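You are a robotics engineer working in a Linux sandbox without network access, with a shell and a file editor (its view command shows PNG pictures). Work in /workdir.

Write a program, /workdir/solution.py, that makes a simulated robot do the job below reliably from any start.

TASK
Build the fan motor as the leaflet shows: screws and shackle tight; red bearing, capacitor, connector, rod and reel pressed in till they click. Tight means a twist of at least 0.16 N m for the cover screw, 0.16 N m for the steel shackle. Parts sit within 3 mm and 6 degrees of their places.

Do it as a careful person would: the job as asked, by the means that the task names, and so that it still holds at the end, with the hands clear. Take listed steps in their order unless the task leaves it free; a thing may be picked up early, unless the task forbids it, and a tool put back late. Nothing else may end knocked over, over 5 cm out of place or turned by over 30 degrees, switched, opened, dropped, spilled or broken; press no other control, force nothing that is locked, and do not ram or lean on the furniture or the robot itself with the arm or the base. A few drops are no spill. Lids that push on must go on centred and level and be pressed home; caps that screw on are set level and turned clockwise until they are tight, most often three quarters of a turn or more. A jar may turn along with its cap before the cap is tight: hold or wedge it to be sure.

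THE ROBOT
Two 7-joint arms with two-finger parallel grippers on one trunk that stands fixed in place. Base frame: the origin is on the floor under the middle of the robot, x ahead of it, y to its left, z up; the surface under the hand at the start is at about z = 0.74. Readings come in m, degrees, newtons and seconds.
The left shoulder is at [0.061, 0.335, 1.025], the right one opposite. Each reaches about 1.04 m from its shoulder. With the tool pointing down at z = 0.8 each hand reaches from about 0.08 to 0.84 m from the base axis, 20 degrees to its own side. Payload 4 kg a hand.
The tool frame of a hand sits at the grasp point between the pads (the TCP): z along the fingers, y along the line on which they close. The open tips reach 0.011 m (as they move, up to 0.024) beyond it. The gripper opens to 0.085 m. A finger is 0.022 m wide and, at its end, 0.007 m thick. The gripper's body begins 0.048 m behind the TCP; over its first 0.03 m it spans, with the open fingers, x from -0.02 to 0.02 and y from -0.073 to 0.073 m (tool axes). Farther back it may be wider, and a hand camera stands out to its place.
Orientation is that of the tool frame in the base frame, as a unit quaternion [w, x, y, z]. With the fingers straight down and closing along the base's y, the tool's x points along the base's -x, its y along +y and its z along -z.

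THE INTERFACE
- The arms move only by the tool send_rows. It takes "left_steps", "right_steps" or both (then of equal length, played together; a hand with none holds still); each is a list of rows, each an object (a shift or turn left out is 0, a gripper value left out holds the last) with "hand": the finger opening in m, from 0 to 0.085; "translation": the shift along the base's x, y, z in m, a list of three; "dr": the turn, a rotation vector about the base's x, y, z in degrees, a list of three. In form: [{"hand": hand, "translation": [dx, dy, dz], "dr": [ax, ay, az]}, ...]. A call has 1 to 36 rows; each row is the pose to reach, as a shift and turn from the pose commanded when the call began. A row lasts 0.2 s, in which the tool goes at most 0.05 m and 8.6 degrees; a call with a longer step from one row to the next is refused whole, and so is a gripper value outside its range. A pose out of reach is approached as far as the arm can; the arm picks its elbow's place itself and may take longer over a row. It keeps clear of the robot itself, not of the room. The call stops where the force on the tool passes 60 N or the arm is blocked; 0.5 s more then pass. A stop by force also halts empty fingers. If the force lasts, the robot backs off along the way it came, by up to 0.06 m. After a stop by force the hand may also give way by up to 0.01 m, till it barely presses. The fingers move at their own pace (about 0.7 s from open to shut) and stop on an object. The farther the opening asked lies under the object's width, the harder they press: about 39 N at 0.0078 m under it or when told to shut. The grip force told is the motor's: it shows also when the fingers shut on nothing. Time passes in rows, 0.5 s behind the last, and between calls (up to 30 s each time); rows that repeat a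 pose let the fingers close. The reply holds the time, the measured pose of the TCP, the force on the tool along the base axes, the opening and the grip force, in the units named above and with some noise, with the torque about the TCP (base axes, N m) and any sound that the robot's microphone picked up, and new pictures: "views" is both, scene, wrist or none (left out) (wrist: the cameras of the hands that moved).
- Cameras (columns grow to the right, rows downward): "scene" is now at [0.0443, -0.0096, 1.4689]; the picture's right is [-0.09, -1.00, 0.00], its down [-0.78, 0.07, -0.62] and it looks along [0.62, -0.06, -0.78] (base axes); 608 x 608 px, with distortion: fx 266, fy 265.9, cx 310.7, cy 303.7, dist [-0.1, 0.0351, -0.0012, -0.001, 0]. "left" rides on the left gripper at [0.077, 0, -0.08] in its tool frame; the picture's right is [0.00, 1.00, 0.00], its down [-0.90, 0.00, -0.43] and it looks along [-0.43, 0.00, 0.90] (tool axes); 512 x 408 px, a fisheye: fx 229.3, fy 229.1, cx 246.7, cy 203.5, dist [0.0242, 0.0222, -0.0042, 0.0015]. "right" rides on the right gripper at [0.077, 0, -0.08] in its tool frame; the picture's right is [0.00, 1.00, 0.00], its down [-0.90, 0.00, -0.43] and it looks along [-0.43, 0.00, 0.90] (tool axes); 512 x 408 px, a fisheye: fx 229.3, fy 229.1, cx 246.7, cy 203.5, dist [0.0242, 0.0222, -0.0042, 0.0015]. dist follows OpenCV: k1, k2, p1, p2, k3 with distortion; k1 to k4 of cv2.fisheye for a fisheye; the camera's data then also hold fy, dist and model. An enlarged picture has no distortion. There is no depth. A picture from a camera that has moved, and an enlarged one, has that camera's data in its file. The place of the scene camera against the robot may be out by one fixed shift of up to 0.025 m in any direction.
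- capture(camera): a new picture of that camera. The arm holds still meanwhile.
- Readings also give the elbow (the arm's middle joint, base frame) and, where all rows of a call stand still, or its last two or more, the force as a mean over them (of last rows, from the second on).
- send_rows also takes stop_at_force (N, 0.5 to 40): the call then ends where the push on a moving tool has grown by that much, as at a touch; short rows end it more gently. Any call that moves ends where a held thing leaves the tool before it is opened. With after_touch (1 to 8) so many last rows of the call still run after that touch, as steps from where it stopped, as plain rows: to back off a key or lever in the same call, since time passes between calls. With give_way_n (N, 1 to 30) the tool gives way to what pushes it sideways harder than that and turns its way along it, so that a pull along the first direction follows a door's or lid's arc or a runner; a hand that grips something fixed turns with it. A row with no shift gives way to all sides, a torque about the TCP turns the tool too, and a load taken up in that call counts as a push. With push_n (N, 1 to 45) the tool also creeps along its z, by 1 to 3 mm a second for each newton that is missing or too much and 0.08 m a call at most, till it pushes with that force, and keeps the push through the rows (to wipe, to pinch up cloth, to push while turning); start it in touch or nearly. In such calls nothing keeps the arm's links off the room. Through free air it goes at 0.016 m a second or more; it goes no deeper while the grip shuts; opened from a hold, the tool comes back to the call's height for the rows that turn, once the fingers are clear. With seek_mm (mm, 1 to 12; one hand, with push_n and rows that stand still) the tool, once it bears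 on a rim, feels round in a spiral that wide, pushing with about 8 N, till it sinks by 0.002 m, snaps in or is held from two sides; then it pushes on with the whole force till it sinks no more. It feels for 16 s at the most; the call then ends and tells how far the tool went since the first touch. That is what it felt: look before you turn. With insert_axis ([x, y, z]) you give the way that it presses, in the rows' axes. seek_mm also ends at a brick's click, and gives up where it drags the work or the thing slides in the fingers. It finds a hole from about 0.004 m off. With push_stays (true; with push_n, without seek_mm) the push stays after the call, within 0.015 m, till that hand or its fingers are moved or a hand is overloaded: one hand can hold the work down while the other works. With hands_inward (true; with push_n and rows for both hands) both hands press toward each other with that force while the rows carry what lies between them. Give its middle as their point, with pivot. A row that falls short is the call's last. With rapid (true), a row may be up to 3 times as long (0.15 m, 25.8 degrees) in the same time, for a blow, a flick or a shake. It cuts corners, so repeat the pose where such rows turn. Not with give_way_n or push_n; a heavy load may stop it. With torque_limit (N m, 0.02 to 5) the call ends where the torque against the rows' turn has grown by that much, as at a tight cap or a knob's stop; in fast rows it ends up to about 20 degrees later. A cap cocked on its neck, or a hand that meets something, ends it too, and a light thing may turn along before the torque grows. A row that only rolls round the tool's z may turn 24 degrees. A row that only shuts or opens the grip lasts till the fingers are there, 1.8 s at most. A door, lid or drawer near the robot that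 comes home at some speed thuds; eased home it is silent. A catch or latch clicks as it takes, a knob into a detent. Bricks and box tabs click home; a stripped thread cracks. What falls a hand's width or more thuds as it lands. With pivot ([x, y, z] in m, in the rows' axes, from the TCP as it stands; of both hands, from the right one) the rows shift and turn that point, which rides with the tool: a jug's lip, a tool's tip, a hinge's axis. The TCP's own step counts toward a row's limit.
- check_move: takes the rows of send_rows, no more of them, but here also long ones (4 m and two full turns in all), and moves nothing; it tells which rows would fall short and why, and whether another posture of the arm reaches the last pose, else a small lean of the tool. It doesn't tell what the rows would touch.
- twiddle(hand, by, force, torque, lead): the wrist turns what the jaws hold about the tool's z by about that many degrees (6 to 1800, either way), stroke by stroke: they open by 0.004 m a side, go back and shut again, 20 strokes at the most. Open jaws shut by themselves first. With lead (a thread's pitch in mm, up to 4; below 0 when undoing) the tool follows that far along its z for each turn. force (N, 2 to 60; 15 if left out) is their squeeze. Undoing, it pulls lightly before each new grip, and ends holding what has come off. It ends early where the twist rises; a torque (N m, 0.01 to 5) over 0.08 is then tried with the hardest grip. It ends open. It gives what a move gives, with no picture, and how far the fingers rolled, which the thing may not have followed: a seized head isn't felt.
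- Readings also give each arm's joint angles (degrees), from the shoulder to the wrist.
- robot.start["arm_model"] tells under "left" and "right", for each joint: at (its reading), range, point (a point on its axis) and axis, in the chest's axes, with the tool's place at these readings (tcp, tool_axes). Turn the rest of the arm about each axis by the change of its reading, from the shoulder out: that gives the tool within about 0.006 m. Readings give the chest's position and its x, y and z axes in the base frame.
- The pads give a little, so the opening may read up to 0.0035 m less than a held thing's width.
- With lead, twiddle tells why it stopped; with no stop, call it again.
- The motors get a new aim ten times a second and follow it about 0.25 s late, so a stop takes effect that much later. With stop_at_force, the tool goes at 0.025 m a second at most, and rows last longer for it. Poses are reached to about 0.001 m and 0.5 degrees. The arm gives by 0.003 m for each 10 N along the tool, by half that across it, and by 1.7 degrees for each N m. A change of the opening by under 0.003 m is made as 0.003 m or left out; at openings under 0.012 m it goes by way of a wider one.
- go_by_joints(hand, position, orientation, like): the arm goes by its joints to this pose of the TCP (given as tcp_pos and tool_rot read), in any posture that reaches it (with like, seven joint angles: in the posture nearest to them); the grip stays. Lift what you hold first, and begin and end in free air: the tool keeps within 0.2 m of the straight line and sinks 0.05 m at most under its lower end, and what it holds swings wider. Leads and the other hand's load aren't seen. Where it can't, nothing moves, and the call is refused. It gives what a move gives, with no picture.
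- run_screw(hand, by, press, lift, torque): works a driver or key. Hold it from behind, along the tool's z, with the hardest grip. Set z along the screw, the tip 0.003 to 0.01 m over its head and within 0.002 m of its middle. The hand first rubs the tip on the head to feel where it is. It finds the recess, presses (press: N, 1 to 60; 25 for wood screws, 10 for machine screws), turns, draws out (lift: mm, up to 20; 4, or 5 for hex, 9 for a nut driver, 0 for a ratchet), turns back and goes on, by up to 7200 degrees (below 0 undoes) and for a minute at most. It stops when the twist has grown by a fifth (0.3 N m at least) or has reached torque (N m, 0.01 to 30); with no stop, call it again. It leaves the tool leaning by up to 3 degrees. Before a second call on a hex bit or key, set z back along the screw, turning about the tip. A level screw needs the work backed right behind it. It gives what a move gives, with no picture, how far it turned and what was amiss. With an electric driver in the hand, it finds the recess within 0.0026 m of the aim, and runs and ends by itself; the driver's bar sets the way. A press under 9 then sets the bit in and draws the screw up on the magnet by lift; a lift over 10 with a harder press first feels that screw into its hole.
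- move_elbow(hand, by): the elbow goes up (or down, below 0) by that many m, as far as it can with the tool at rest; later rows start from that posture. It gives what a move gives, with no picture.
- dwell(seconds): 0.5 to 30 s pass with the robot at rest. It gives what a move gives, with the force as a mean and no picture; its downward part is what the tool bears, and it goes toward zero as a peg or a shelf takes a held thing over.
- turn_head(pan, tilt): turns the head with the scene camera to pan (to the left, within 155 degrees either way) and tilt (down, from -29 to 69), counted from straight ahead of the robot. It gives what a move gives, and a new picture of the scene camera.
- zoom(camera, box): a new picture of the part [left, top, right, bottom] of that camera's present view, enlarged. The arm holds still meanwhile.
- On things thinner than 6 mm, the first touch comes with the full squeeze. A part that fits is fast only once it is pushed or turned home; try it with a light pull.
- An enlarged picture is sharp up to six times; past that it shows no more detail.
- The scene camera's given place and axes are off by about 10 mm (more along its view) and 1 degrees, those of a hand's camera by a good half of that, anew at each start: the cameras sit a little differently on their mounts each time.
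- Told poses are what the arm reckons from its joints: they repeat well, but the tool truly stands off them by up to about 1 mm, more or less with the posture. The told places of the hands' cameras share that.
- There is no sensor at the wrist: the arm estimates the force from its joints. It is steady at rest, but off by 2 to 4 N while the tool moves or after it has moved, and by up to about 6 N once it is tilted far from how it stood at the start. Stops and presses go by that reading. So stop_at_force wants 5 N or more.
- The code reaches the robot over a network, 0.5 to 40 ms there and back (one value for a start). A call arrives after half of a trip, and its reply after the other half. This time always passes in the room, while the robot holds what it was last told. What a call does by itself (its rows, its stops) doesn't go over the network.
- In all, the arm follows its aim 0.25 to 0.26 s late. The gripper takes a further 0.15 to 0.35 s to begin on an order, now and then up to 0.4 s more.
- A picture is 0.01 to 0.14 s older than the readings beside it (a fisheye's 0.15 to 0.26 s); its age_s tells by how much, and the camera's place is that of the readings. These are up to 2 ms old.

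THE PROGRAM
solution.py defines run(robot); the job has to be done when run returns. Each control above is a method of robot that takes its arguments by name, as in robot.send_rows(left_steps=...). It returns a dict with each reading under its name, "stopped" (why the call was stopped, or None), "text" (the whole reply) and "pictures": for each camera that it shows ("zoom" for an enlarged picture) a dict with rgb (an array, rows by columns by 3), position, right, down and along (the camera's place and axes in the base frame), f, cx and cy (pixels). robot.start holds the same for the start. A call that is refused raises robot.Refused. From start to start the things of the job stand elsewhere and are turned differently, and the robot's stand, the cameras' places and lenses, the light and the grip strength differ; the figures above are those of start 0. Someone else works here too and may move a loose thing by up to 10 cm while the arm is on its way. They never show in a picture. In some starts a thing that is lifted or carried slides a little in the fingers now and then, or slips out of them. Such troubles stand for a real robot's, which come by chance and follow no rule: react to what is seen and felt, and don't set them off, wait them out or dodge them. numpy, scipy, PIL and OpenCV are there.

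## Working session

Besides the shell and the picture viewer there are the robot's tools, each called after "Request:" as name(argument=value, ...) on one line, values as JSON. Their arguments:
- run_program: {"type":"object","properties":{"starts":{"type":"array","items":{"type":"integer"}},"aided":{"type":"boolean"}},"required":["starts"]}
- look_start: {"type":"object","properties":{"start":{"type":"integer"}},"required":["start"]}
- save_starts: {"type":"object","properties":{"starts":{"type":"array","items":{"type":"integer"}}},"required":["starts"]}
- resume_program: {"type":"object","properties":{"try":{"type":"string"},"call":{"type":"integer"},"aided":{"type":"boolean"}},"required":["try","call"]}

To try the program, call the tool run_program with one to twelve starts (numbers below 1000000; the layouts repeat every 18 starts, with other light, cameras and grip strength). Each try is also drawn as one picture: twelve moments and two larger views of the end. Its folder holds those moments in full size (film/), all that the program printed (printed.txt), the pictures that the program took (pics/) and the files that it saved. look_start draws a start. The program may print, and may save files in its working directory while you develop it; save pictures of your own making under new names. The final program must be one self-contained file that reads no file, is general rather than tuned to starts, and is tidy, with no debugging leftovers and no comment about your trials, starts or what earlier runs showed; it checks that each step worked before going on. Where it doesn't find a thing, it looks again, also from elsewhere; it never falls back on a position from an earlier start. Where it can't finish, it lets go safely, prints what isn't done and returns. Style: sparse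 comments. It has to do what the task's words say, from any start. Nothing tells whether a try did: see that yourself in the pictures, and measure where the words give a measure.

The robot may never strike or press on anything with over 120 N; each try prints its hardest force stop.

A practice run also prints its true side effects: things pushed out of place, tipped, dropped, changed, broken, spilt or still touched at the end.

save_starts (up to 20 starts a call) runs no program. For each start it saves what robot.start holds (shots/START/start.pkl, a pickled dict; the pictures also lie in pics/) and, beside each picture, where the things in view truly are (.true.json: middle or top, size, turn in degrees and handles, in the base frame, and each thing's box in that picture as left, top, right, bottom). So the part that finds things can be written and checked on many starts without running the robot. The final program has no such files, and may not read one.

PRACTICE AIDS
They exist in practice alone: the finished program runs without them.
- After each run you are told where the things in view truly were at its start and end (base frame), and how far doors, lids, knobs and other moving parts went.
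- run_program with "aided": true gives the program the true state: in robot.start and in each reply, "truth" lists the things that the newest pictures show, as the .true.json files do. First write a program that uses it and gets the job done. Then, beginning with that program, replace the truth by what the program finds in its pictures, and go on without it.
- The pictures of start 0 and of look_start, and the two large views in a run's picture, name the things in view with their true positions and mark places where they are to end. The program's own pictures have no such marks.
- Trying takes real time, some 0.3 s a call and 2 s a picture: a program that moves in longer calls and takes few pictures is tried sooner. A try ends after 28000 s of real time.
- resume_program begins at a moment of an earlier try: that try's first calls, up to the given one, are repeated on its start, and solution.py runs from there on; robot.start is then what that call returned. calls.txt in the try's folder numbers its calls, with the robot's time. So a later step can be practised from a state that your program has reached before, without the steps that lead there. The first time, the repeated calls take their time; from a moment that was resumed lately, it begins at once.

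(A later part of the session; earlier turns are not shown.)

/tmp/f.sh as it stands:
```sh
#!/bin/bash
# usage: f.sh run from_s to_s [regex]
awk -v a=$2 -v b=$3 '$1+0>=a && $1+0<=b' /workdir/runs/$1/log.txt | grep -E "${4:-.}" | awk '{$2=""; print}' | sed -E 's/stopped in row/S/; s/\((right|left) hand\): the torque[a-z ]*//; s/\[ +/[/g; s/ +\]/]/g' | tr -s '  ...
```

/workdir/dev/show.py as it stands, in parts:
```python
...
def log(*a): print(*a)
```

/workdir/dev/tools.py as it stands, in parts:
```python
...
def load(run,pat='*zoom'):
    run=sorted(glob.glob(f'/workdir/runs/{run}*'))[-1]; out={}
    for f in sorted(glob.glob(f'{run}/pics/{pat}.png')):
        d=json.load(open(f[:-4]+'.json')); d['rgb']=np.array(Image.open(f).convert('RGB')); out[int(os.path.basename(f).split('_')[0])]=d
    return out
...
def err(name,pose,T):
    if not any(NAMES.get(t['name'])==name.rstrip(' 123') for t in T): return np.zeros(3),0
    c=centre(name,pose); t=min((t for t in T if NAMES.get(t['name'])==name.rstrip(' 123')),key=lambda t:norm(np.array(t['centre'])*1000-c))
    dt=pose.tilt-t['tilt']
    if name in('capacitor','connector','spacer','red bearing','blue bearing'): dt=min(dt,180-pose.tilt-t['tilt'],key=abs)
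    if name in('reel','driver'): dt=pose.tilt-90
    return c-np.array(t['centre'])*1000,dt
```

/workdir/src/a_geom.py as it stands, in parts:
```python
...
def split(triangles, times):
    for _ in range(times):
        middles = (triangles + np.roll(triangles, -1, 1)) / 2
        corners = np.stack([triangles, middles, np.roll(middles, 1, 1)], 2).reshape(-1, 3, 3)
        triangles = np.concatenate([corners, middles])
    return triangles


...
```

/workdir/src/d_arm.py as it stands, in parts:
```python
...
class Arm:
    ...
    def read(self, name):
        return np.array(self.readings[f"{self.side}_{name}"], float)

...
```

Request:
run_program(starts=[55,68,70], aided=true)

```text
start 55: the program ran to its end; ended at 330 s after 101 calls; force stops 0; side effects: none; picture: runs/036_start55/film.png
truly, at the start (base frame, m): rotor ring middle [0.317, 0.451, 0.759], turned 123.0 degrees; copper stator middle [0.504, 0.29, 0.802], turned -90.0 degrees; brass spacer middle [0.251, 0.086, 0.75], turned 5.0 degrees; blue bearing middle [0.498, 0.121, 0.757], turned 4.0 degrees; top motor cover middle [0.472, -0.165, 0.769], turned -90.0 degrees; white bracket middle [0.334, 0.26, 0.763], turned -90.0 degrees; brown canopy middle [0.514, 0.435, 0.791], turned -90.0 degrees; red bearing middle [0.412, 0.292, 0.757], turned 178.0 degrees; cover screw middle [0.272, 0.128, 0.755], turned -105.0 degrees; cover screw middle [0.344, -0.1, 0.76], turned -90.0 degrees; cover screw middle [0.479, -0.274, 0.755], turned -88.0 degrees; yellow capacitor middle [0.319, -0.298, 0.748], turned 91.0 degrees; green connector middle [0.441, -0.016, 0.758], turned -179.0 degrees; short down rod middle [0.534, -0.015, 0.821], turned -90.0 degrees; steel shackle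 middle [0.344, -0.245, 0.777], turned -90.0 degrees; rubber reel middle [0.386, -0.338, 0.757], turned -2.0 degrees
truly, at the end (base frame, m): rotor ring middle [0.317, 0.451, 0.759], turned 123.0 degrees; copper stator middle [0.504, 0.29, 0.802], turned -90.0 degrees; brass spacer middle [0.251, 0.086, 0.75], turned 5.0 degrees; blue bearing middle [0.498, 0.121, 0.757], turned 4.0 degrees; top motor cover middle [0.472, -0.165, 0.769], turned -90.0 degrees; white bracket middle [0.334, 0.26, 0.763], turned -90.0 degrees; brown canopy middle [0.514, 0.435, 0.791], turned -90.0 degrees; red bearing middle [0.412, 0.292, 0.757], turned 178.0 degrees; cover screw middle [0.272, 0.128, 0.755], turned -105.0 degrees; cover screw middle [0.344, -0.1, 0.76], turned -90.0 degrees; cover screw middle [0.479, -0.274, 0.755], turned -88.0 degrees; yellow capacitor middle [0.319, -0.298, 0.748], turned 91.0 degrees; green connector middle [0.441, -0.016, 0.758], turned -179.0 degrees; short down rod middle [0.534, -0.015, 0.821], turned -90.0 degrees; steel shackle middle [0.344, -0.245, 0.777], turned -90.0 degrees; rubber reel middle [0.386, -0.338, 0.757], turned -2.0 degrees
l 4:0.12 8:0.16 12:0.07 8:0.08 4:0.01 0:-0.04 -4:0.08 0:0.05 4:0.04
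  along 0.10 0.05 -0.01 0.11 0.10 0.05 0.08 0.17 0.10 0.01
  pre 0 0.27 8 0.09 f250/-0.05
  pre 1 0.27 8 0.06 f249/0.01
  pre 0 0.2 8 0.08 f249/-0.05
  pre 1 0.2 8 0.08 f250/0.06
  pre 1 0.15 8 0.14 f250/0.03
  pre 1 0.15 3 0.07 f99/0.07
  pre 1 0.1 3 0.09 S22/0.11 f99/0.11
r 4:-0.19 8:-0.04 12:-0.17 8:-0.24 4:-0.10 0:-0.21 -4:-0.02 0:0.03 4:0.07
  along 0.01 -0.27 -0.03 -0.11 -0.17 -0.07 -0.35 -0.06 -0.17 -0.18
  pre 0 0.27 8 -0.21 S74/-0.08 f249/-0.02
  pre 1 0.27 8 -0.14 f250/-0.07
  pre 0 0.2 8 -0.16 f249/-0.21
  pre 1 0.2 8 -0.21 S232/0.06 f250/-0.08
  pre 1 0.15 8 -0.15 S236/-0.16 f250/-0.22
  pre 1 0.15 3 -0.23 S19/0.03 f99/-0.02
  pre 1 0.1 3 -0.09 S94/0.05 f99/-0.04

start 68: the program ran to its end; ended at 322 s after 102 calls; force stops 0; side effects: none; picture: runs/036_start68/film.png
truly, at the start (base frame, m): rotor ring middle [0.446, 0.395, 0.759], turned 81.0 degrees; copper stator middle [0.604, 0.19, 0.802], turned -90.0 degrees; brass spacer middle [0.678, 0.048, 0.756], turned -42.0 degrees; blue bearing middle [0.351, 0.197, 0.753], turned 81.0 degrees; top motor cover middle [0.572, -0.265, 0.769], turned -90.0 degrees; white bracket middle [0.483, 0.177, 0.762], turned 96.0 degrees; brown canopy middle [0.688, 0.375, 0.787], turned 161.0 degrees; red bearing middle [0.634, 0.075, 0.757], turned -90.0 degrees; cover screw middle [0.444, -0.2, 0.76], turned -90.0 degrees; yellow capacitor middle [0.593, -0.068, 0.76], turned 29.0 degrees; green connector middle [0.659, -0.021, 0.758], turned -3.0 degrees; short down rod middle [0.634, -0.115, 0.821], turned -90.0 degrees; steel shackle middle [0.443, -0.358, 0.766], turned -7.0 degrees; rubber reel middle [0.444, -0.29, 0.769], turned -90.0 degrees; cross screwdriver middle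 [0.387, -0.265, 0.767], turned -90.0 degrees; lower motor cover middle [0.477, 0.01, 0.766], turned -90.0 degrees
truly, at the end (base frame, m): rotor ring middle [0.446, 0.395, 0.759], turned 81.0 degrees; copper stator middle [0.604, 0.19, 0.802], turned -90.0 degrees; brass spacer middle [0.678, 0.048, 0.756], turned -42.0 degrees; blue bearing middle [0.351, 0.197, 0.753], turned 81.0 degrees; top motor cover middle [0.572, -0.265, 0.769], turned -90.0 degrees; white bracket middle [0.483, 0.177, 0.762], turned 96.0 degrees; brown canopy middle [0.688, 0.375, 0.787], turned 161.0 degrees; red bearing middle [0.634, 0.075, 0.757], turned -90.0 degrees; cover screw middle [0.639, 0.022, 0.755], turned 51.0 degrees; cover screw middle [0.444, -0.2, 0.76], turned -90.0 degrees; cover screw middle [0.542, -0.393, 0.748], turned -120.0 degrees; yellow capacitor middle [0.593, -0.068, 0.76], turned 29.0 degrees; green connector middle [0.659, -0.021, 0.758], turned -3.0 degrees; short down rod middle [0.634, -0.115, 0.821], turned -90.0 degrees; steel shackle middle [0.443, -0.358, 0.766], turned -7.0 degrees; rubber reel middle [0.444, -0.29, 0.769], turned -90.0 degrees
l 4:0.11 8:0.07 12:0.19 8:0.16 4:0.27 0:0.15 -4:0.09 0:0.06 4:0.26
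  along 0.02 0.20 0.16 0.17 0.32 0.08 0.10 0.10 0.13 0.15
  pre 0 0.27 8 0.10 f249/0.07
  pre 1 0.27 8 0.23 f249/0.16
  pre 0 0.2 8 0.26 f250/0.26
  pre 1 0.2 8 0.06 S36/-0.04 S54/0.27 f250/0.07
  pre 1 0.15 8 0.10 S94/0.27 f250/0.13
  pre 1 0.15 3 0.16 f100/0.22
  pre 1 0.1 3 0.10 S20/0.16 S51/0.30 f100/0.19
r 4:0.04 8:0.01 12:-0.02 8:0.04 4:-0.02 0:-0.05 -4:0.00 0:0.18 4:-0.08
  along 0.04 0.02 0.00 0.02 0.03 -0.05 0.11 0.00 0.02 0.25
  pre 0 0.27 8 0.12 f250/-0.04
  pre 1 0.27 8 0.05 f250/0.07
  pre 0 0.2 8 0.04 f250/-0.06
  pre 1 0.2 8 -0.06 f250/0.01
  pre 1 0.15 8 0.07 f250/0.05
  pre 1 0.15 3 -0.06 S15/0.07 f99/0.02
  pre 1 0.1 3 -0.05 S71/0.08 f99/0.09

start 70: the program ran to its end; ended at 335 s after 107 calls; force stops 0; side effects: none; picture: runs/036_start70/film.png
truly, at the start (base frame, m): rotor ring middle [0.554, 0.26, 0.759], turned -90.0 degrees; copper stator middle [0.704, 0.14, 0.802], turned -90.0 degrees; brass spacer middle [0.778, 0.023, 0.756], turned 94.0 degrees; blue bearing middle [0.702, -0.048, 0.757], turned -136.0 degrees; top motor cover middle [0.672, -0.315, 0.769], turned -90.0 degrees; white bracket middle [0.534, 0.11, 0.763], turned -90.0 degrees; brown canopy middle [0.716, 0.348, 0.791], turned 116.0 degrees; red bearing middle [0.734, 0.025, 0.757], turned -90.0 degrees; yellow capacitor middle [0.561, -0.179, 0.76], turned 24.0 degrees; green connector middle [0.678, -0.192, 0.758], turned 105.0 degrees; short down rod middle [0.734, -0.165, 0.821], turned -90.0 degrees; steel shackle middle [0.544, -0.395, 0.777], turned -90.0 degrees; rubber reel middle [0.544, -0.34, 0.769], turned -90.0 degrees; cross screwdriver middle [0.487, -0.315, 0.767], turned -90.0 degrees; lower motor cover middle [0.577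, -0.04, 0.766], turned -90.0 degrees; fan job board middle [0.619, -0.04, 0.754], turned -90.0 degrees
truly, at the end (base frame, m): rotor ring middle [0.554, 0.26, 0.759], turned -90.0 degrees; copper stator middle [0.704, 0.14, 0.802], turned -90.0 degrees; brass spacer middle [0.778, 0.023, 0.756], turned 94.0 degrees; blue bearing middle [0.702, -0.048, 0.757], turned -136.0 degrees; top motor cover middle [0.672, -0.315, 0.769], turned -90.0 degrees; white bracket middle [0.534, 0.11, 0.763], turned -90.0 degrees; brown canopy middle [0.716, 0.348, 0.791], turned 116.0 degrees; red bearing middle [0.734, 0.025, 0.757], turned -90.0 degrees; yellow capacitor middle [0.561, -0.179, 0.76], turned 24.0 degrees; green connector middle [0.678, -0.192, 0.758], turned 105.0 degrees; short down rod middle [0.734, -0.165, 0.821], turned -90.0 degrees; steel shackle middle [0.544, -0.395, 0.777], turned -90.0 degrees; rubber reel middle [0.544, -0.34, 0.769], turned -90.0 degrees; cross screwdriver middle [0.487, -0.315, 0.767], turned -90.0 degrees
l 4:0.10 8:0.18 12:0.03 8:0.05 4:0.00 0:-0.02 -4:-0.06 0:0.03 4:-0.08
  along -0.06 0.03 0.01 0.06 -0.11 -0.03 0.14 -0.11 0.15 0.06
  pre 0 0.27 8 -0.06 f250/-0.27
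  pre 1 0.27 8 -0.12 f250/-0.16
  pre 0 0.2 8 -0.16 S119/-0.11 f250/-0.22
  pre 1 0.2 8 -0.10 S71/0.01 f250/-0.07
  pre 1 0.15 8 -0.08 S65/0.11 f250/-0.06
  pre 1 0.15 3 -0.12 S83/0.02 f99/-0.02
  pre 1 0.1 3 -0.05 S23/0.08 S27/0.07 f99/-0.09
r 4:-0.12 8:-0.03 12:-0.06 8:-0.22 4:-0.12 0:0.01 -4:-0.02 0:-0.02 4:-0.07
  along -0.04 0.07 0.00 -0.10 -0.03 0.02 -0.02 0.10 -0.07 0.08
  pre 0 0.27 8 0.12 f249/0.00
  pre 1 0.27 8 -0.10 S123/0.06 f250/-0.06
  pre 0 0.2 8 -0.17 S20/0.05 f249/0.02
  pre 1 0.2 8 -0.04 S248/0.00
  pre 1 0.15 8 0.10 f249/0.00
  pre 1 0.15 3 0.04 S10/0.07 f100/-0.18
  pre 1 0.1 3 -0.11 S28/0.10 S64/0.18 f99/0.08
```

```bash
cd /workdir; for d in runs/034*; do echo -n "${d#runs/034_start}: "; grep "== " $d/log.txt | sed -E 's/.*== (fitting the )?//' | uniq -c | awk '$1>2{printf "%s%s:%d ",$2,$3,$1}'; echo; done; W=170 /tmp/f.sh 034_start69 0 3000 "TROUBLE|STOP|heard" ; W=170 /tmp/f.sh 034_start68 0 3000 "TROUBLE|STOP|heard|pushed|pressed" 
```

```text
54: screw1:3 screw2:3 screw3:14 
55: redbearing:3 spacer:3 screw2:3 screw3:3 connector:6 capacitor:4 
56: spacer:5 screw1:3 screw2:4 screw3:14 
58: screw1:6 screw2:4 screw3:9 connector:3 capacitor:14 
59: stator:3 spacer:3 screw2:3 screw3:3 capacitor:4 rod:14 
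61: screw3:4 connector:6 capacitor:14 
62: screw3:4 connector:5 capacitor:4 canopy:4 shackle:4 
66: stator:3 spacer:3 screw1:4 screw2:3 screw3:4 connector:7 capacitor:3 canopy:3 
68: screw1:4 screw2:4 screw3:3 connector:7 capacitor:4 shackle:4 
69: spacer:3 screw1:3 screw2:3 screw3:4 connector:4 capacitor:3 shackle:5 
70: ring:13 stator:3 spacer:3 screw3:3 connector:4 capacitor:5 canopy:3 
71: stator:4 cover:4 screw3:3 connector:4 capacitor:4 
207s k28 heard: snap
558s k86 TROUBLE fitting the screw 1 the fingers are in the way of the screw
663s k104 TROUBLE fitting the screw 2 the fingers are in the way of the screw
1761s k187 heard: snap
1854s k201 heard: snap
1909s k210 heard: snap
1999s k224 STOP S 1 (right hand): the held thing left the tool; the commanded pose is now the measured one
1999s k224 TROUBLE fitting the shackle the fingers did not close on the shackle
2145s k240 heard: pop
2327s k252 heard: snap
200s k28 heard: snap
200s k28 pressed [0.5 0.4 0.5] [2.6 -0.3 20.1] 1
545s k87 TROUBLE fitting the screw 1 the fingers are in the way of the screw
1802s k189 pushed [-0.8 1.4 -1.1] [0.9 1.5 19.] 0
1821s k189 pressed [-0.1 -0.2 -0.3] [1.7 1.1 20.2] 0
1826s k189 pressed [-0.7 -0.5 -0.4] [2.4 2. 36.9] 0
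1846s k191 pressed [0. 0.8 -0.4] [1.9 1.8 19.9] 0
1852s k191 pressed [-0.8 0.5 -0.6] [3.3 2.7 36.9] 0
1872s k193 pressed [-0.8 1.6 -0.5] [2.5 2.5 19.1] 0
1877s k193 pressed [-1.5 1.2 -0.4] [3.6 3.2 37.2] 0
2036s k212 pushed [-0.4 -0.4 -0.5] [0.7 0.2 19.3] 0
2054s k212 pressed [-0.6 -2.2 -0.4] [2.9 -1.4 20.2] 0
2059s k212 heard: snap
2059s k212 pressed [-1.3 -3.4 -0.9] [2.2 -2.7 38.3] 1
2110s k221 heard: snap
2110s k221 pushed [-2.5 -0.9 -0.2] [1.5 0.4 17.9] 2
2474s k258 heard: snap
2474s k258 pushed [-2.2 -0.6 1.1] [1.8 0.8 15.1] 3
```

```bash
cd /workdir; W=165 /tmp/f.sh 034_start69 2140 2400 "." | grep -v -E "stroke|likeness|motor" | head -40; W=165 /tmp/f.sh 034_start68 1770 1900 "." | grep -v -E "likeness" | tail -32
```

```text
2144s k239 grip shackle 29.30 29.00 [533.6 109. 1007.6] [0. 0. -1.] [533.9 109.2 986.6] t1 err [-0.1 0.2 0.6] T t0 y51.0 z961
2144s k239 held [0.3 0.2 23.4] [0.2 0.2 23.4] 0.44 0.72
2145s k240 heard: pop
2147s k241 host rod [0.8 0.8 0.] -1.82 0.08
2147s k242 gauge 0.31 [-0.1 -0.2 -0.2] [-0.3 -0.1 -0.1] 0.72 28.90
2147s k243 in hand [533.9 109.7 1013.7] t0 err [-0.1 -0.3 0.7] T t0 y87.0 z987
2156s k243 settled [0.4 0.6 16.6] [-0.2 0.1 -0.2] [534.8 111.6 998.6] t0 err [-0.2 0.6 1.6] T t1 y87.0 z972
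2157s k243 lowered 7 [-0.2 0.3 6.1] -3 6.80 [-0.1 0.1 -1.3]
2175s k243 rod held 20.90 [-2.7 0.3 -1.7] [0.3 0.9 -0.2] [10.3 52.2 -12.4 112. -117.9 61.8 -9.8]
2269s k243 == fitting the shackle
2273s k243 study shackle True [534.9 110.3 982.7] t2 err [-0.1 0.3 0.7] T t0 y108.0 z957
2273s k245 misfit shackle 0.36 [1. -1.4 0.8] 1.81 20.39 True
2273s k245 == fitting the reel
2286s k245 study reel True [495.4 -190.2 770.9] t91 err [1.4 -0.2 1.9] T t0 y-90.0 z752
2286s k247 misfit reel 75.95 [-39.9 -295.6 -227.] 90.50 -17.15 False
2290s k247 plan reel left True 33.40 [15.9 0. 18.] [-0. -0. -1.] [0. -0. -1.] [517.3 105.4 996.6]
2296s k247 recheck reel 0.87 [-0.3 0.1 0.]
2308s k248 grip reel 30.40 33.40 [495.3 -189.7 787.6] [-0. -0. -1.] [495.1 -189.8 770.9] t91 err [1.1 0.2 1.9] T t0 y-89.0 z752
2308s k248 held [-0. -0.1 16.7] [-0.1 -0.1 16.8] 90.04 0.45
2313s k250 host shackle [-0.6 -1.2 0.] 18.52 0.93
2313s k251 gauge 0.11 [-0.3 -0. 0.3] [0. 0.1 -0.4] 0.47 30.40
2313s k252 in hand [534.8 111.5 1042.4] t90 err [0.8 0.5 2.4] T t0 y-68.0 z1023
2322s k252 settled [0.4 -0.3 31.5] [-0.1 0.1 -0.1] [534.7 109.8 1028.] t90 err [-0.3 0.8 2.] T t0 y-69.0 z1009
2324s k252 lowered 7 [0.9 -0.4 2.] -3 4.80 [1.9 1.1 1.9]
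2327s k252 heard: snap
2327s k252 pushed [-2. 0.5 -0.7] [-1.2 0.8 14.2] 2
2332s k252 == fitting the reel
2339s k252 study reel True [535.1 110.5 995.9] t87 err [0.1 0.5 0.9] T t1 y-69.0 z978
2339s k254 misfit reel 0.46 [1.1 -0.5 -1.6] 87.16 2.04 True
2346s k254 END real 4561.93 cpu 176.82
1787s k189 in hand [486.1 35.7 855.3] t1 err [0.1 -0.3 -0.7] T t2 y-90.0 z847
1796s k189 settled [-0.4 0.2 7.1] [-0.3 -0.3 0.] [485.4 35.8 835.8] t0 err [-0.6 -0.2 -1.2] T t1 y-91.0 z828
1797s k189 lowered 7 [-0.2 0.6 0.2] -3 3.80 [1.2 0.3 6.8]
1802s k189 pushed [-0.8 1.4 -1.1] [0.9 1.5 19.] 0
1816s k189 on top [0.6 0.2 0.7]
1821s k189 pressed [-0.1 -0.2 -0.3] [1.7 1.1 20.2] 0
1826s k189 pressed [-0.7 -0.5 -0.4] [2.4 2. 36.9] 0
1827s k189 off [-3.5 -3.5 -14.]
1830s k189 == fitting the connector
1834s k189 host seen bracket [-1.8 -0.2 -0.] 3.47
1834s k189 study connector True [486.6 36.9 829.8] t4 err [2.6 0.9 -0.2] T t3 y-90.0 z820
1834s k191 misfit connector 0.68 [1. 0.5 0.1] 4.17 -3.42 False
1841s k191 on top [0.5 0.3 0.8]
1846s k191 pressed [0. 0.8 -0.4] [1.9 1.8 19.9] 0
1852s k191 pressed [-0.8 0.5 -0.6] [3.3 2.7 36.9] 0
1853s k191 off [-5.8 -5.7 -20.7]
1856s k191 == fitting the connector
1860s k191 host seen bracket [-2.1 -0.5 -0.] 3.25
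1860s k191 study connector True [486.7 36.3 830.9] t3 err [2.7 1.3 -0.1] T t0 y-89.0 z822
1860s k193 misfit connector 0.48 [1. 0.1 1.2] 2.56 -1.93 False
1867s k193 on top [0.7 1. 0.9]
1872s k193 pressed [-0.8 1.6 -0.5] [2.5 2.5 19.1] 0
1877s k193 pressed [-1.5 1.2 -0.4] [3.6 3.2 37.2] 0
1878s k193 off [-2.9 -4.7 -14.3]
1881s k193 == fitting the connector
1888s k193 host seen bracket [-2. -0.5 -0.] 3.18
1888s k193 study connector True [485.4 36.5 830.6] t4 err [2.4 1.5 0.6] T t3 y-88.0 z821
1888s k195 misfit connector 0.74 [-0.2 0.2 1.9] 3.55 -1.29 True
1888s k195 == fitting the capacitor
1900s k195 study capacitor True [593.5 -66.9 759.9] t90 err [0.5 1.1 -0.1] T t90 y-173.0 z752
1900s k197 misfit capacitor 29.97 [118.6 -59.9 -60.8] 90.01 -123.66 False
1900s k197 plan capacitor right False 36.00 [-0. -23.5 19.6] [0.4 -0.3 -0.9] [-0. 0.5 -0.9] [497. 262.1 759.9]
```

```bash
cd /workdir; cat > /tmp/cn.py <<'E'
import re,glob,sys
for f in sorted(glob.glob('/workdir/runs/03[3-4]*/log.txt')):
    L=open(f).read().splitlines(); out=[]; cur=''
    for l in L:
        m=re.search(r'== fitting the (.*)',l)
        if m: cur=m.group(1)
        if '== ' in l and not m: cur=''
        if cur!=sys.argv[1]: continue
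        m=re.search(r'settled.*err \[([^\]]*)\] T t(\S+) y(\S+)',l)
        if m: out.append('err(%s) t%s y%s'%(' '.join(m.group(1).split()),m.group(2),m.group(3)))
        m=re.search(r'(lowered \d+|pushed|pressed) \[([^\]]*)\].*\[([^\]]*)\]',l)
        if m: out.append('%s %s F%.0f'%(m.group(1)[:3],m.group(2).split()[2],float(m.group(3).split()[2])))
        if 'heard' in l: out.append(l.split()[-1].upper())
        m=re.search(r'study.*True \[[^\]]* (8[23]\d\.\d*) *\].*T t(\S+) y(\S+) z(\d+)',l)
        if m: out.append('[t%s y%s z%s]'%m.groups()[1:])
    if out: print(f[14:25].replace('_start',':'),*out)
E
python3 /tmp/cn.py connector | cut -c1-260; python3 /tmp/cn.py capacitor | cut -c1-220; python3 dev/show.py 4 380 034_start68 186-195
```

```text
033:39 err(-0.3 1.8 -0.9) t2 y-90.0 low 0.2 F7 SNAP pus -1.5 F24 [t0 y-90.0 z821]
033:41 err(1.8 -0.4 0.4) t2 y-91.0 low -2. F2 POP pus -10.3 F24 SNAP [t0 y-91.0 z814]
033:44 err(-0.9 -0.1 0.5) t1 y-89.0 low 0.5 F6 pus -0.9 F24 pre -1.3 F24 pre -1.4 F41 [t4 y-94.0 z820] pre -1.6 F24 pre -1.6 F42 [t0 y-94.0 z822] pre -1.3 F24 pre -1.6 F41 [t0 y-94.0 z822]
033:47 err(-0.1 -0.5 0.4) t2 y-89.0 low 0.5 F2 SNAP pus -1.3 F23 [t0 y-89.0 z821]
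033:48 err(-1.4 -0.9 -0.1) t2 y-91.0 low -0. F4 pus -1.1 F23 pre -1.6 F26 pre -1.7 F42 [t0 y-98.0 z822] pre -1.7 F26 pre -1.9 F42 [t0 y-99.0 z822] SNAP pre -2. F24 [t0 y-98.0 z821]
034:55 err(0.1 -0.5 0.7) t2 y-89.0 low 0.3 F5 pus -1.2 F19 pre -1.7 F20 pre -1.8 F38 [t0 y-86.0 z822] pre -2.3 F25 SNAP pre -2.7 F33 [t0 y-80.0 z821] err(-0.1 -2.3 6.5) t5 y-88.0 low 4. F2 low 3.9 F1 low 3.3 F9 pre -2.1 F24 pre -2.3 F42 [t4 y-89.0 z819]
034:58 err(-0. 0.7 0.3) t2 y84.0 low 0.8 F3 SNAP pus -1.2 F19 [t0 y84.0 z821]
034:59 err(0.4 0.6 1.7) t3 y89.0 low 1.8 F2 SNAP pus -0.4 F15 [t0 y89.0 z821]
034:61 err(-0. 0.8 -0.4) t0 y-100.0 low -0.1 F6 pus -1.6 F21 pre -1.3 F20 pre -1.3 F38 [t0 y-101.0 z822] pre -1. F20 pre -1.3 F38 [t0 y-99.0 z822] pre -1.1 F21 pre -1.2 F38 [t0 y-98.0 z822]
034:62 err(0.5 0.7 1.9) t5 y86.0 low 1.7 F6 pus 0.2 F18 pre -1.6 F18 pre -1.5 F36 [t4 y86.0 z820] pre -1.3 F19 SNAP pre -1.9 F31 [t0 y90.0 z821]
034:66 [t0 y-90.0 z752] err(0.6 1.1 2.8) t1 y87.0 low 2.5 F1 pus 0.2 F22 pre -2.2 F22 SNAP pre -2.5 F31 [t4 y88.0 z819]
034:68 err(-0.6 -0.2 -1.2) t1 y-91.0 low 0.2 F7 pus -1.1 F19 pre -0.3 F20 pre -0.4 F37 [t3 y-90.0 z820] pre -0.4 F20 pre -0.6 F37 [t0 y-89.0 z822] pre -0.5 F19 pre -0.4 F37 [t3 y-88.0 z821]
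034:69 err(-0.5 -1.6 0.5) t2 y-92.0 low -0.3 F4 pus -1.5 F18 pre -1.9 F18 pre -2. F35 SNAP [t0 y-91.0 z821]
034:70 err(-2.3 0.6 1.7) t3 y84.0 low 0.8 F3 SNAP pus -1. F17 [t0 y83.0 z821]
034:71 err(1.2 0.4 0.2) t2 y88.0 low 0.7 F2 SNAP pus -1.4 F18 [t0 y88.0 z821]
033:39 err(0.7 1.1 -1.2) t3 y90.0 low 0.3 F3 SNAP pus -2.3 F23 [t0 y90.0 z821]
033:47 err(-1.1 0.6 0.5) t1 y91.0 low 0.6 F1 pus -1.1 F24 pre -0.6 F25 SNAP pre -0.8 F41 [t0 y92.0 z821]
033:48 err(-1.6 -0.5 0.) t4 y-95.0 low -0.5 F4 POP pus -1.8 F23 SNAP [t0 y-95.0 z821]
034:55 err(1.6 -2.1 0.3) t4 y-90.0 low -0.4 F6 SNAP pus -1.8 F18 [t0 y-90.0 z821]
034:59 err(1.9 -0.3 0.) t2 y90.0 low 0.3 F2 SNAP pus -1.7 F15 [t0 y91.0 z821]
034:62 err(1.5 2.7 1.2) t1 y89.0 low 0.7 F5 pus -0.6 F17 pre -0.8 F19 pre -1.1 F34 [t0 y85.0 z822] pre -0.8 F19 SNAP pre -1.7 F33 [t0 y83.0 z821]
034:66 err(-1.8 0.6 1.1) t1 y88.0 low 1.1 F1 pus -1.2 F20 pre -1.8 F20 SNAP pre -2.4 F35 [t0 y90.0 z821]
034:68 err(0.5 0.6 -0.6) t4 y-90.0 low 1.2 F3 pus -0.5 F19 pre -0.4 F20 SNAP pre -0.9 F38 [t0 y-91.0 z821]
034:69 err(0.8 -1.5 0.6) t4 y-89.0 low -0.6 F3 SNAP pus -2.1 F13 [t0 y-89.0 z821]
034:70 err(-1.5 0.7 1.6) t1 y84.0 low 0.5 F6 pus -0.9 F19 pre -2.4 F18 pre -2.5 F35 [t0 y80.0 z822] pre -2.4 F18 SNAP pre -3.3 F26 [t0 y78.0 z821]
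034:71 err(0.2 1.5 0.3) t4 y88.0 low -0.2 F5 SNAP pus -1.1 F15 [t0 y88.0 z821]
```

View /tmp/m.png

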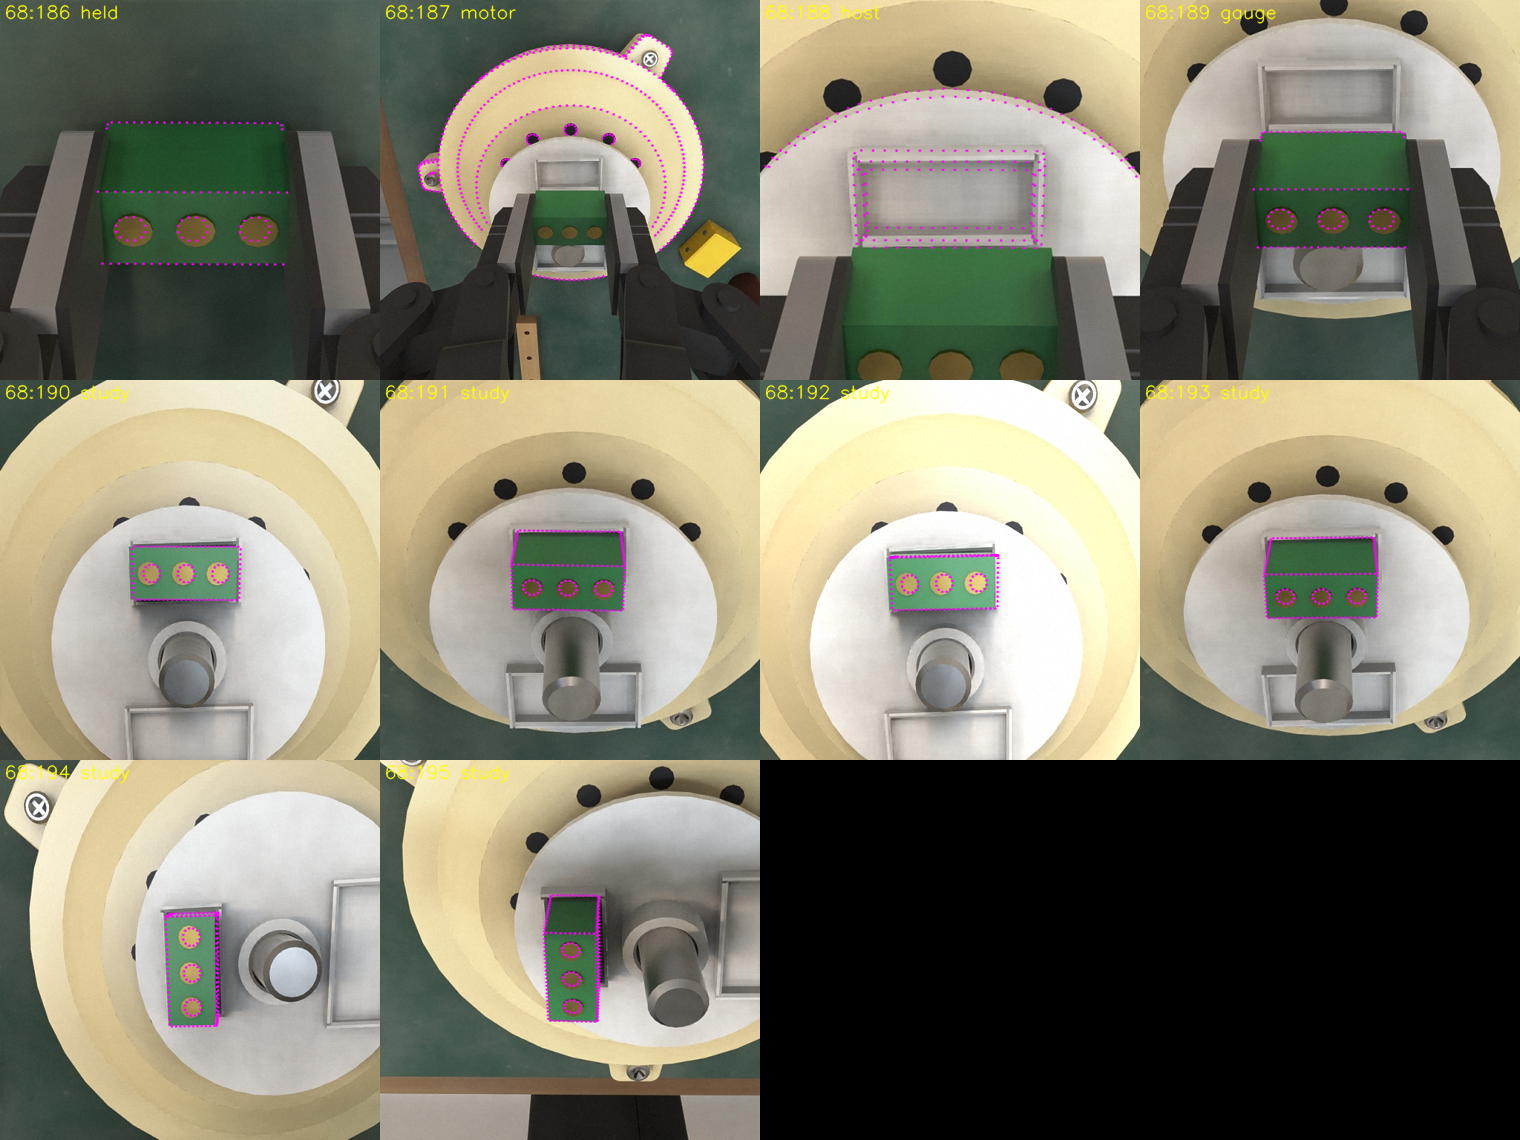

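```bash
cd /workdir; cat > /tmp/cn2.py <<'E'
import re,glob,sys,pickle,numpy as np
np.set_printoptions(precision=1,suppress=True)
N={'connector':'green connector','capacitor':'yellow capacitor'}
for name in N:
  print(name)
  for f in sorted(glob.glob('/workdir/runs/03[3-4]*/log.txt')):
    L=open(f).read().splitlines(); out=[]; cur=''; snap=False; act=''
    for l in L:
        if '== ' in l:
            if cur==name and act:
                c=int(l.split()[1][1:]); T={t['name']:t for t in pickle.load(open(f.replace('log.txt','s%04d.pkl'%c),'rb'))['state']['truth'][::-1]}
                a,b,s=T.get(N[name]),T.get('white bracket'),T.get('copper stator')
                if a and b:
                    y=np.radians(b['yaw']+90); d=(np.array(a['centre'])-b['centre'])*1000; d=np.array([np.cos(y)*d[0]+np.sin(y)*d[1],-np.sin(y)*d[0]+np.cos(y)*d[1],d[2]])
                    out.append('%s(%.1f %.1f %.0f|y%d t%d/%d/%d)%s'%(act,*d,(a['yaw']-b['yaw']+90)%180-90,a['tilt'],b['tilt'],s['tilt'] if s else -1,'SNAP' if snap else ''))
            m=re.search(r'== fitting the (.*)',l); cur=m.group(1) if m else ''; snap=False; act=''
        if 'lowered' in l: act='I'
        if 'pressed' in l and not act: act='P'
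        if 'heard: snap' in l: snap=True
    if out: print(f[14:25].replace('_start',':'),*out)
E
python3 /tmp/cn2.py; python3 - <<'E'
import pickle
print([t for t in pickle.load(open('/workdir/runs/034_start68/'+sorted(__import__('os').listdir('/workdir/runs/034_start68'))[-1] if 0 else sorted(__import__('glob').glob('/workdir/runs/034_start68/s1*.pkl'))[-1],'rb'))['state']['truth'] if 'connector' in t['name']])
E
```

```text
connector
033:39 I(0.6 25.0 10|y1 t0/0/0)SNAP
033:41 I(0.6 24.0 11|y0 t0/0/0)SNAP
033:44 I(0.7 25.1 9|y-1 t4/4/0) P(-0.2 25.1 11|y1 t0/0/0) P(0.5 24.2 11|y2 t0/0/0)
033:47 I(0.0 25.0 10|y1 t0/0/0)SNAP
033:48 I(-0.4 24.2 11|y0 t0/0/0) P(0.6 24.3 11|y-1 t0/0/0) P(0.6 24.3 10|y0 t0/0/0)SNAP
034:55 I(0.2 25.1 11|y-1 t0/0/0) P(-0.2 24.3 10|y1 t0/0/0)SNAP I(0.0 26.0 8|y1 t4/4/0)
034:58 I(0.5 24.2 10|y0 t0/0/0)SNAP
034:59 I(0.0 25.0 10|y-1 t0/0/0)SNAP
034:61 I(-0.2 24.3 11|y-1 t0/0/0) P(-0.4 24.2 11|y-1 t0/0/0) P(0.1 24.2 11|y-1 t0/0/0)
034:62 I(0.3 25.1 9|y0 t4/4/0) P(0.0 24.0 10|y0 t0/0/0)SNAP
034:66 I(-0.4 25.0 8|y-1 t4/4/0)SNAP
034:68 I(-0.6 25.0 9|y-1 t3/3/0) P(-0.2 24.0 11|y-1 t0/0/0) P(-0.7 25.1 9|y-1 t3/3/0)
034:69 I(0.0 24.0 10|y-1 t0/0/0)SNAP
034:70 I(0.1 24.2 10|y0 t0/0/0)SNAP
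034:71 I(0.1 25.0 10|y0 t0/0/0)SNAP
capacitor
033:39 I(0.0 -26.0 14|y0 t0/0/0)SNAP
033:47 I(0.1 -25.0 14|y0 t0/0/0)SNAP
033:48 I(0.2 -25.1 14|y0 t0/0/0)SNAP
034:55 I(0.0 -26.0 14|y0 t0/0/0)SNAP
034:59 I(-0.4 -25.0 14|y0 t0/0/0)SNAP
034:62 I(0.2 -25.1 15|y0 t0/0/0) P(-0.4 -25.2 14|y-1 t0/0/0)SNAP
034:66 I(-0.5 -26.0 14|y1 t0/0/0)SNAP
034:68 I(-0.5 -26.0 14|y0 t0/0/0)SNAP
034:69 I(0.6 -25.0 14|y0 t0/0/0)SNAP
034:70 I(0.6 -26.3 15|y0 t0/0/0) P(-0.7 -25.7 14|y0 t0/0/0)SNAP
034:71 I(0.5 -26.0 14|y-1 t0/0/0)SNAP
[{'name': 'green connector', 'centre': [0.485, 0.036, 0.831], 'size': [0.013, 0.028, 0.018], 'yaw': -91.0, 'tilt': 0, 'foot_top_z': [0.822, 0.84]}]
```

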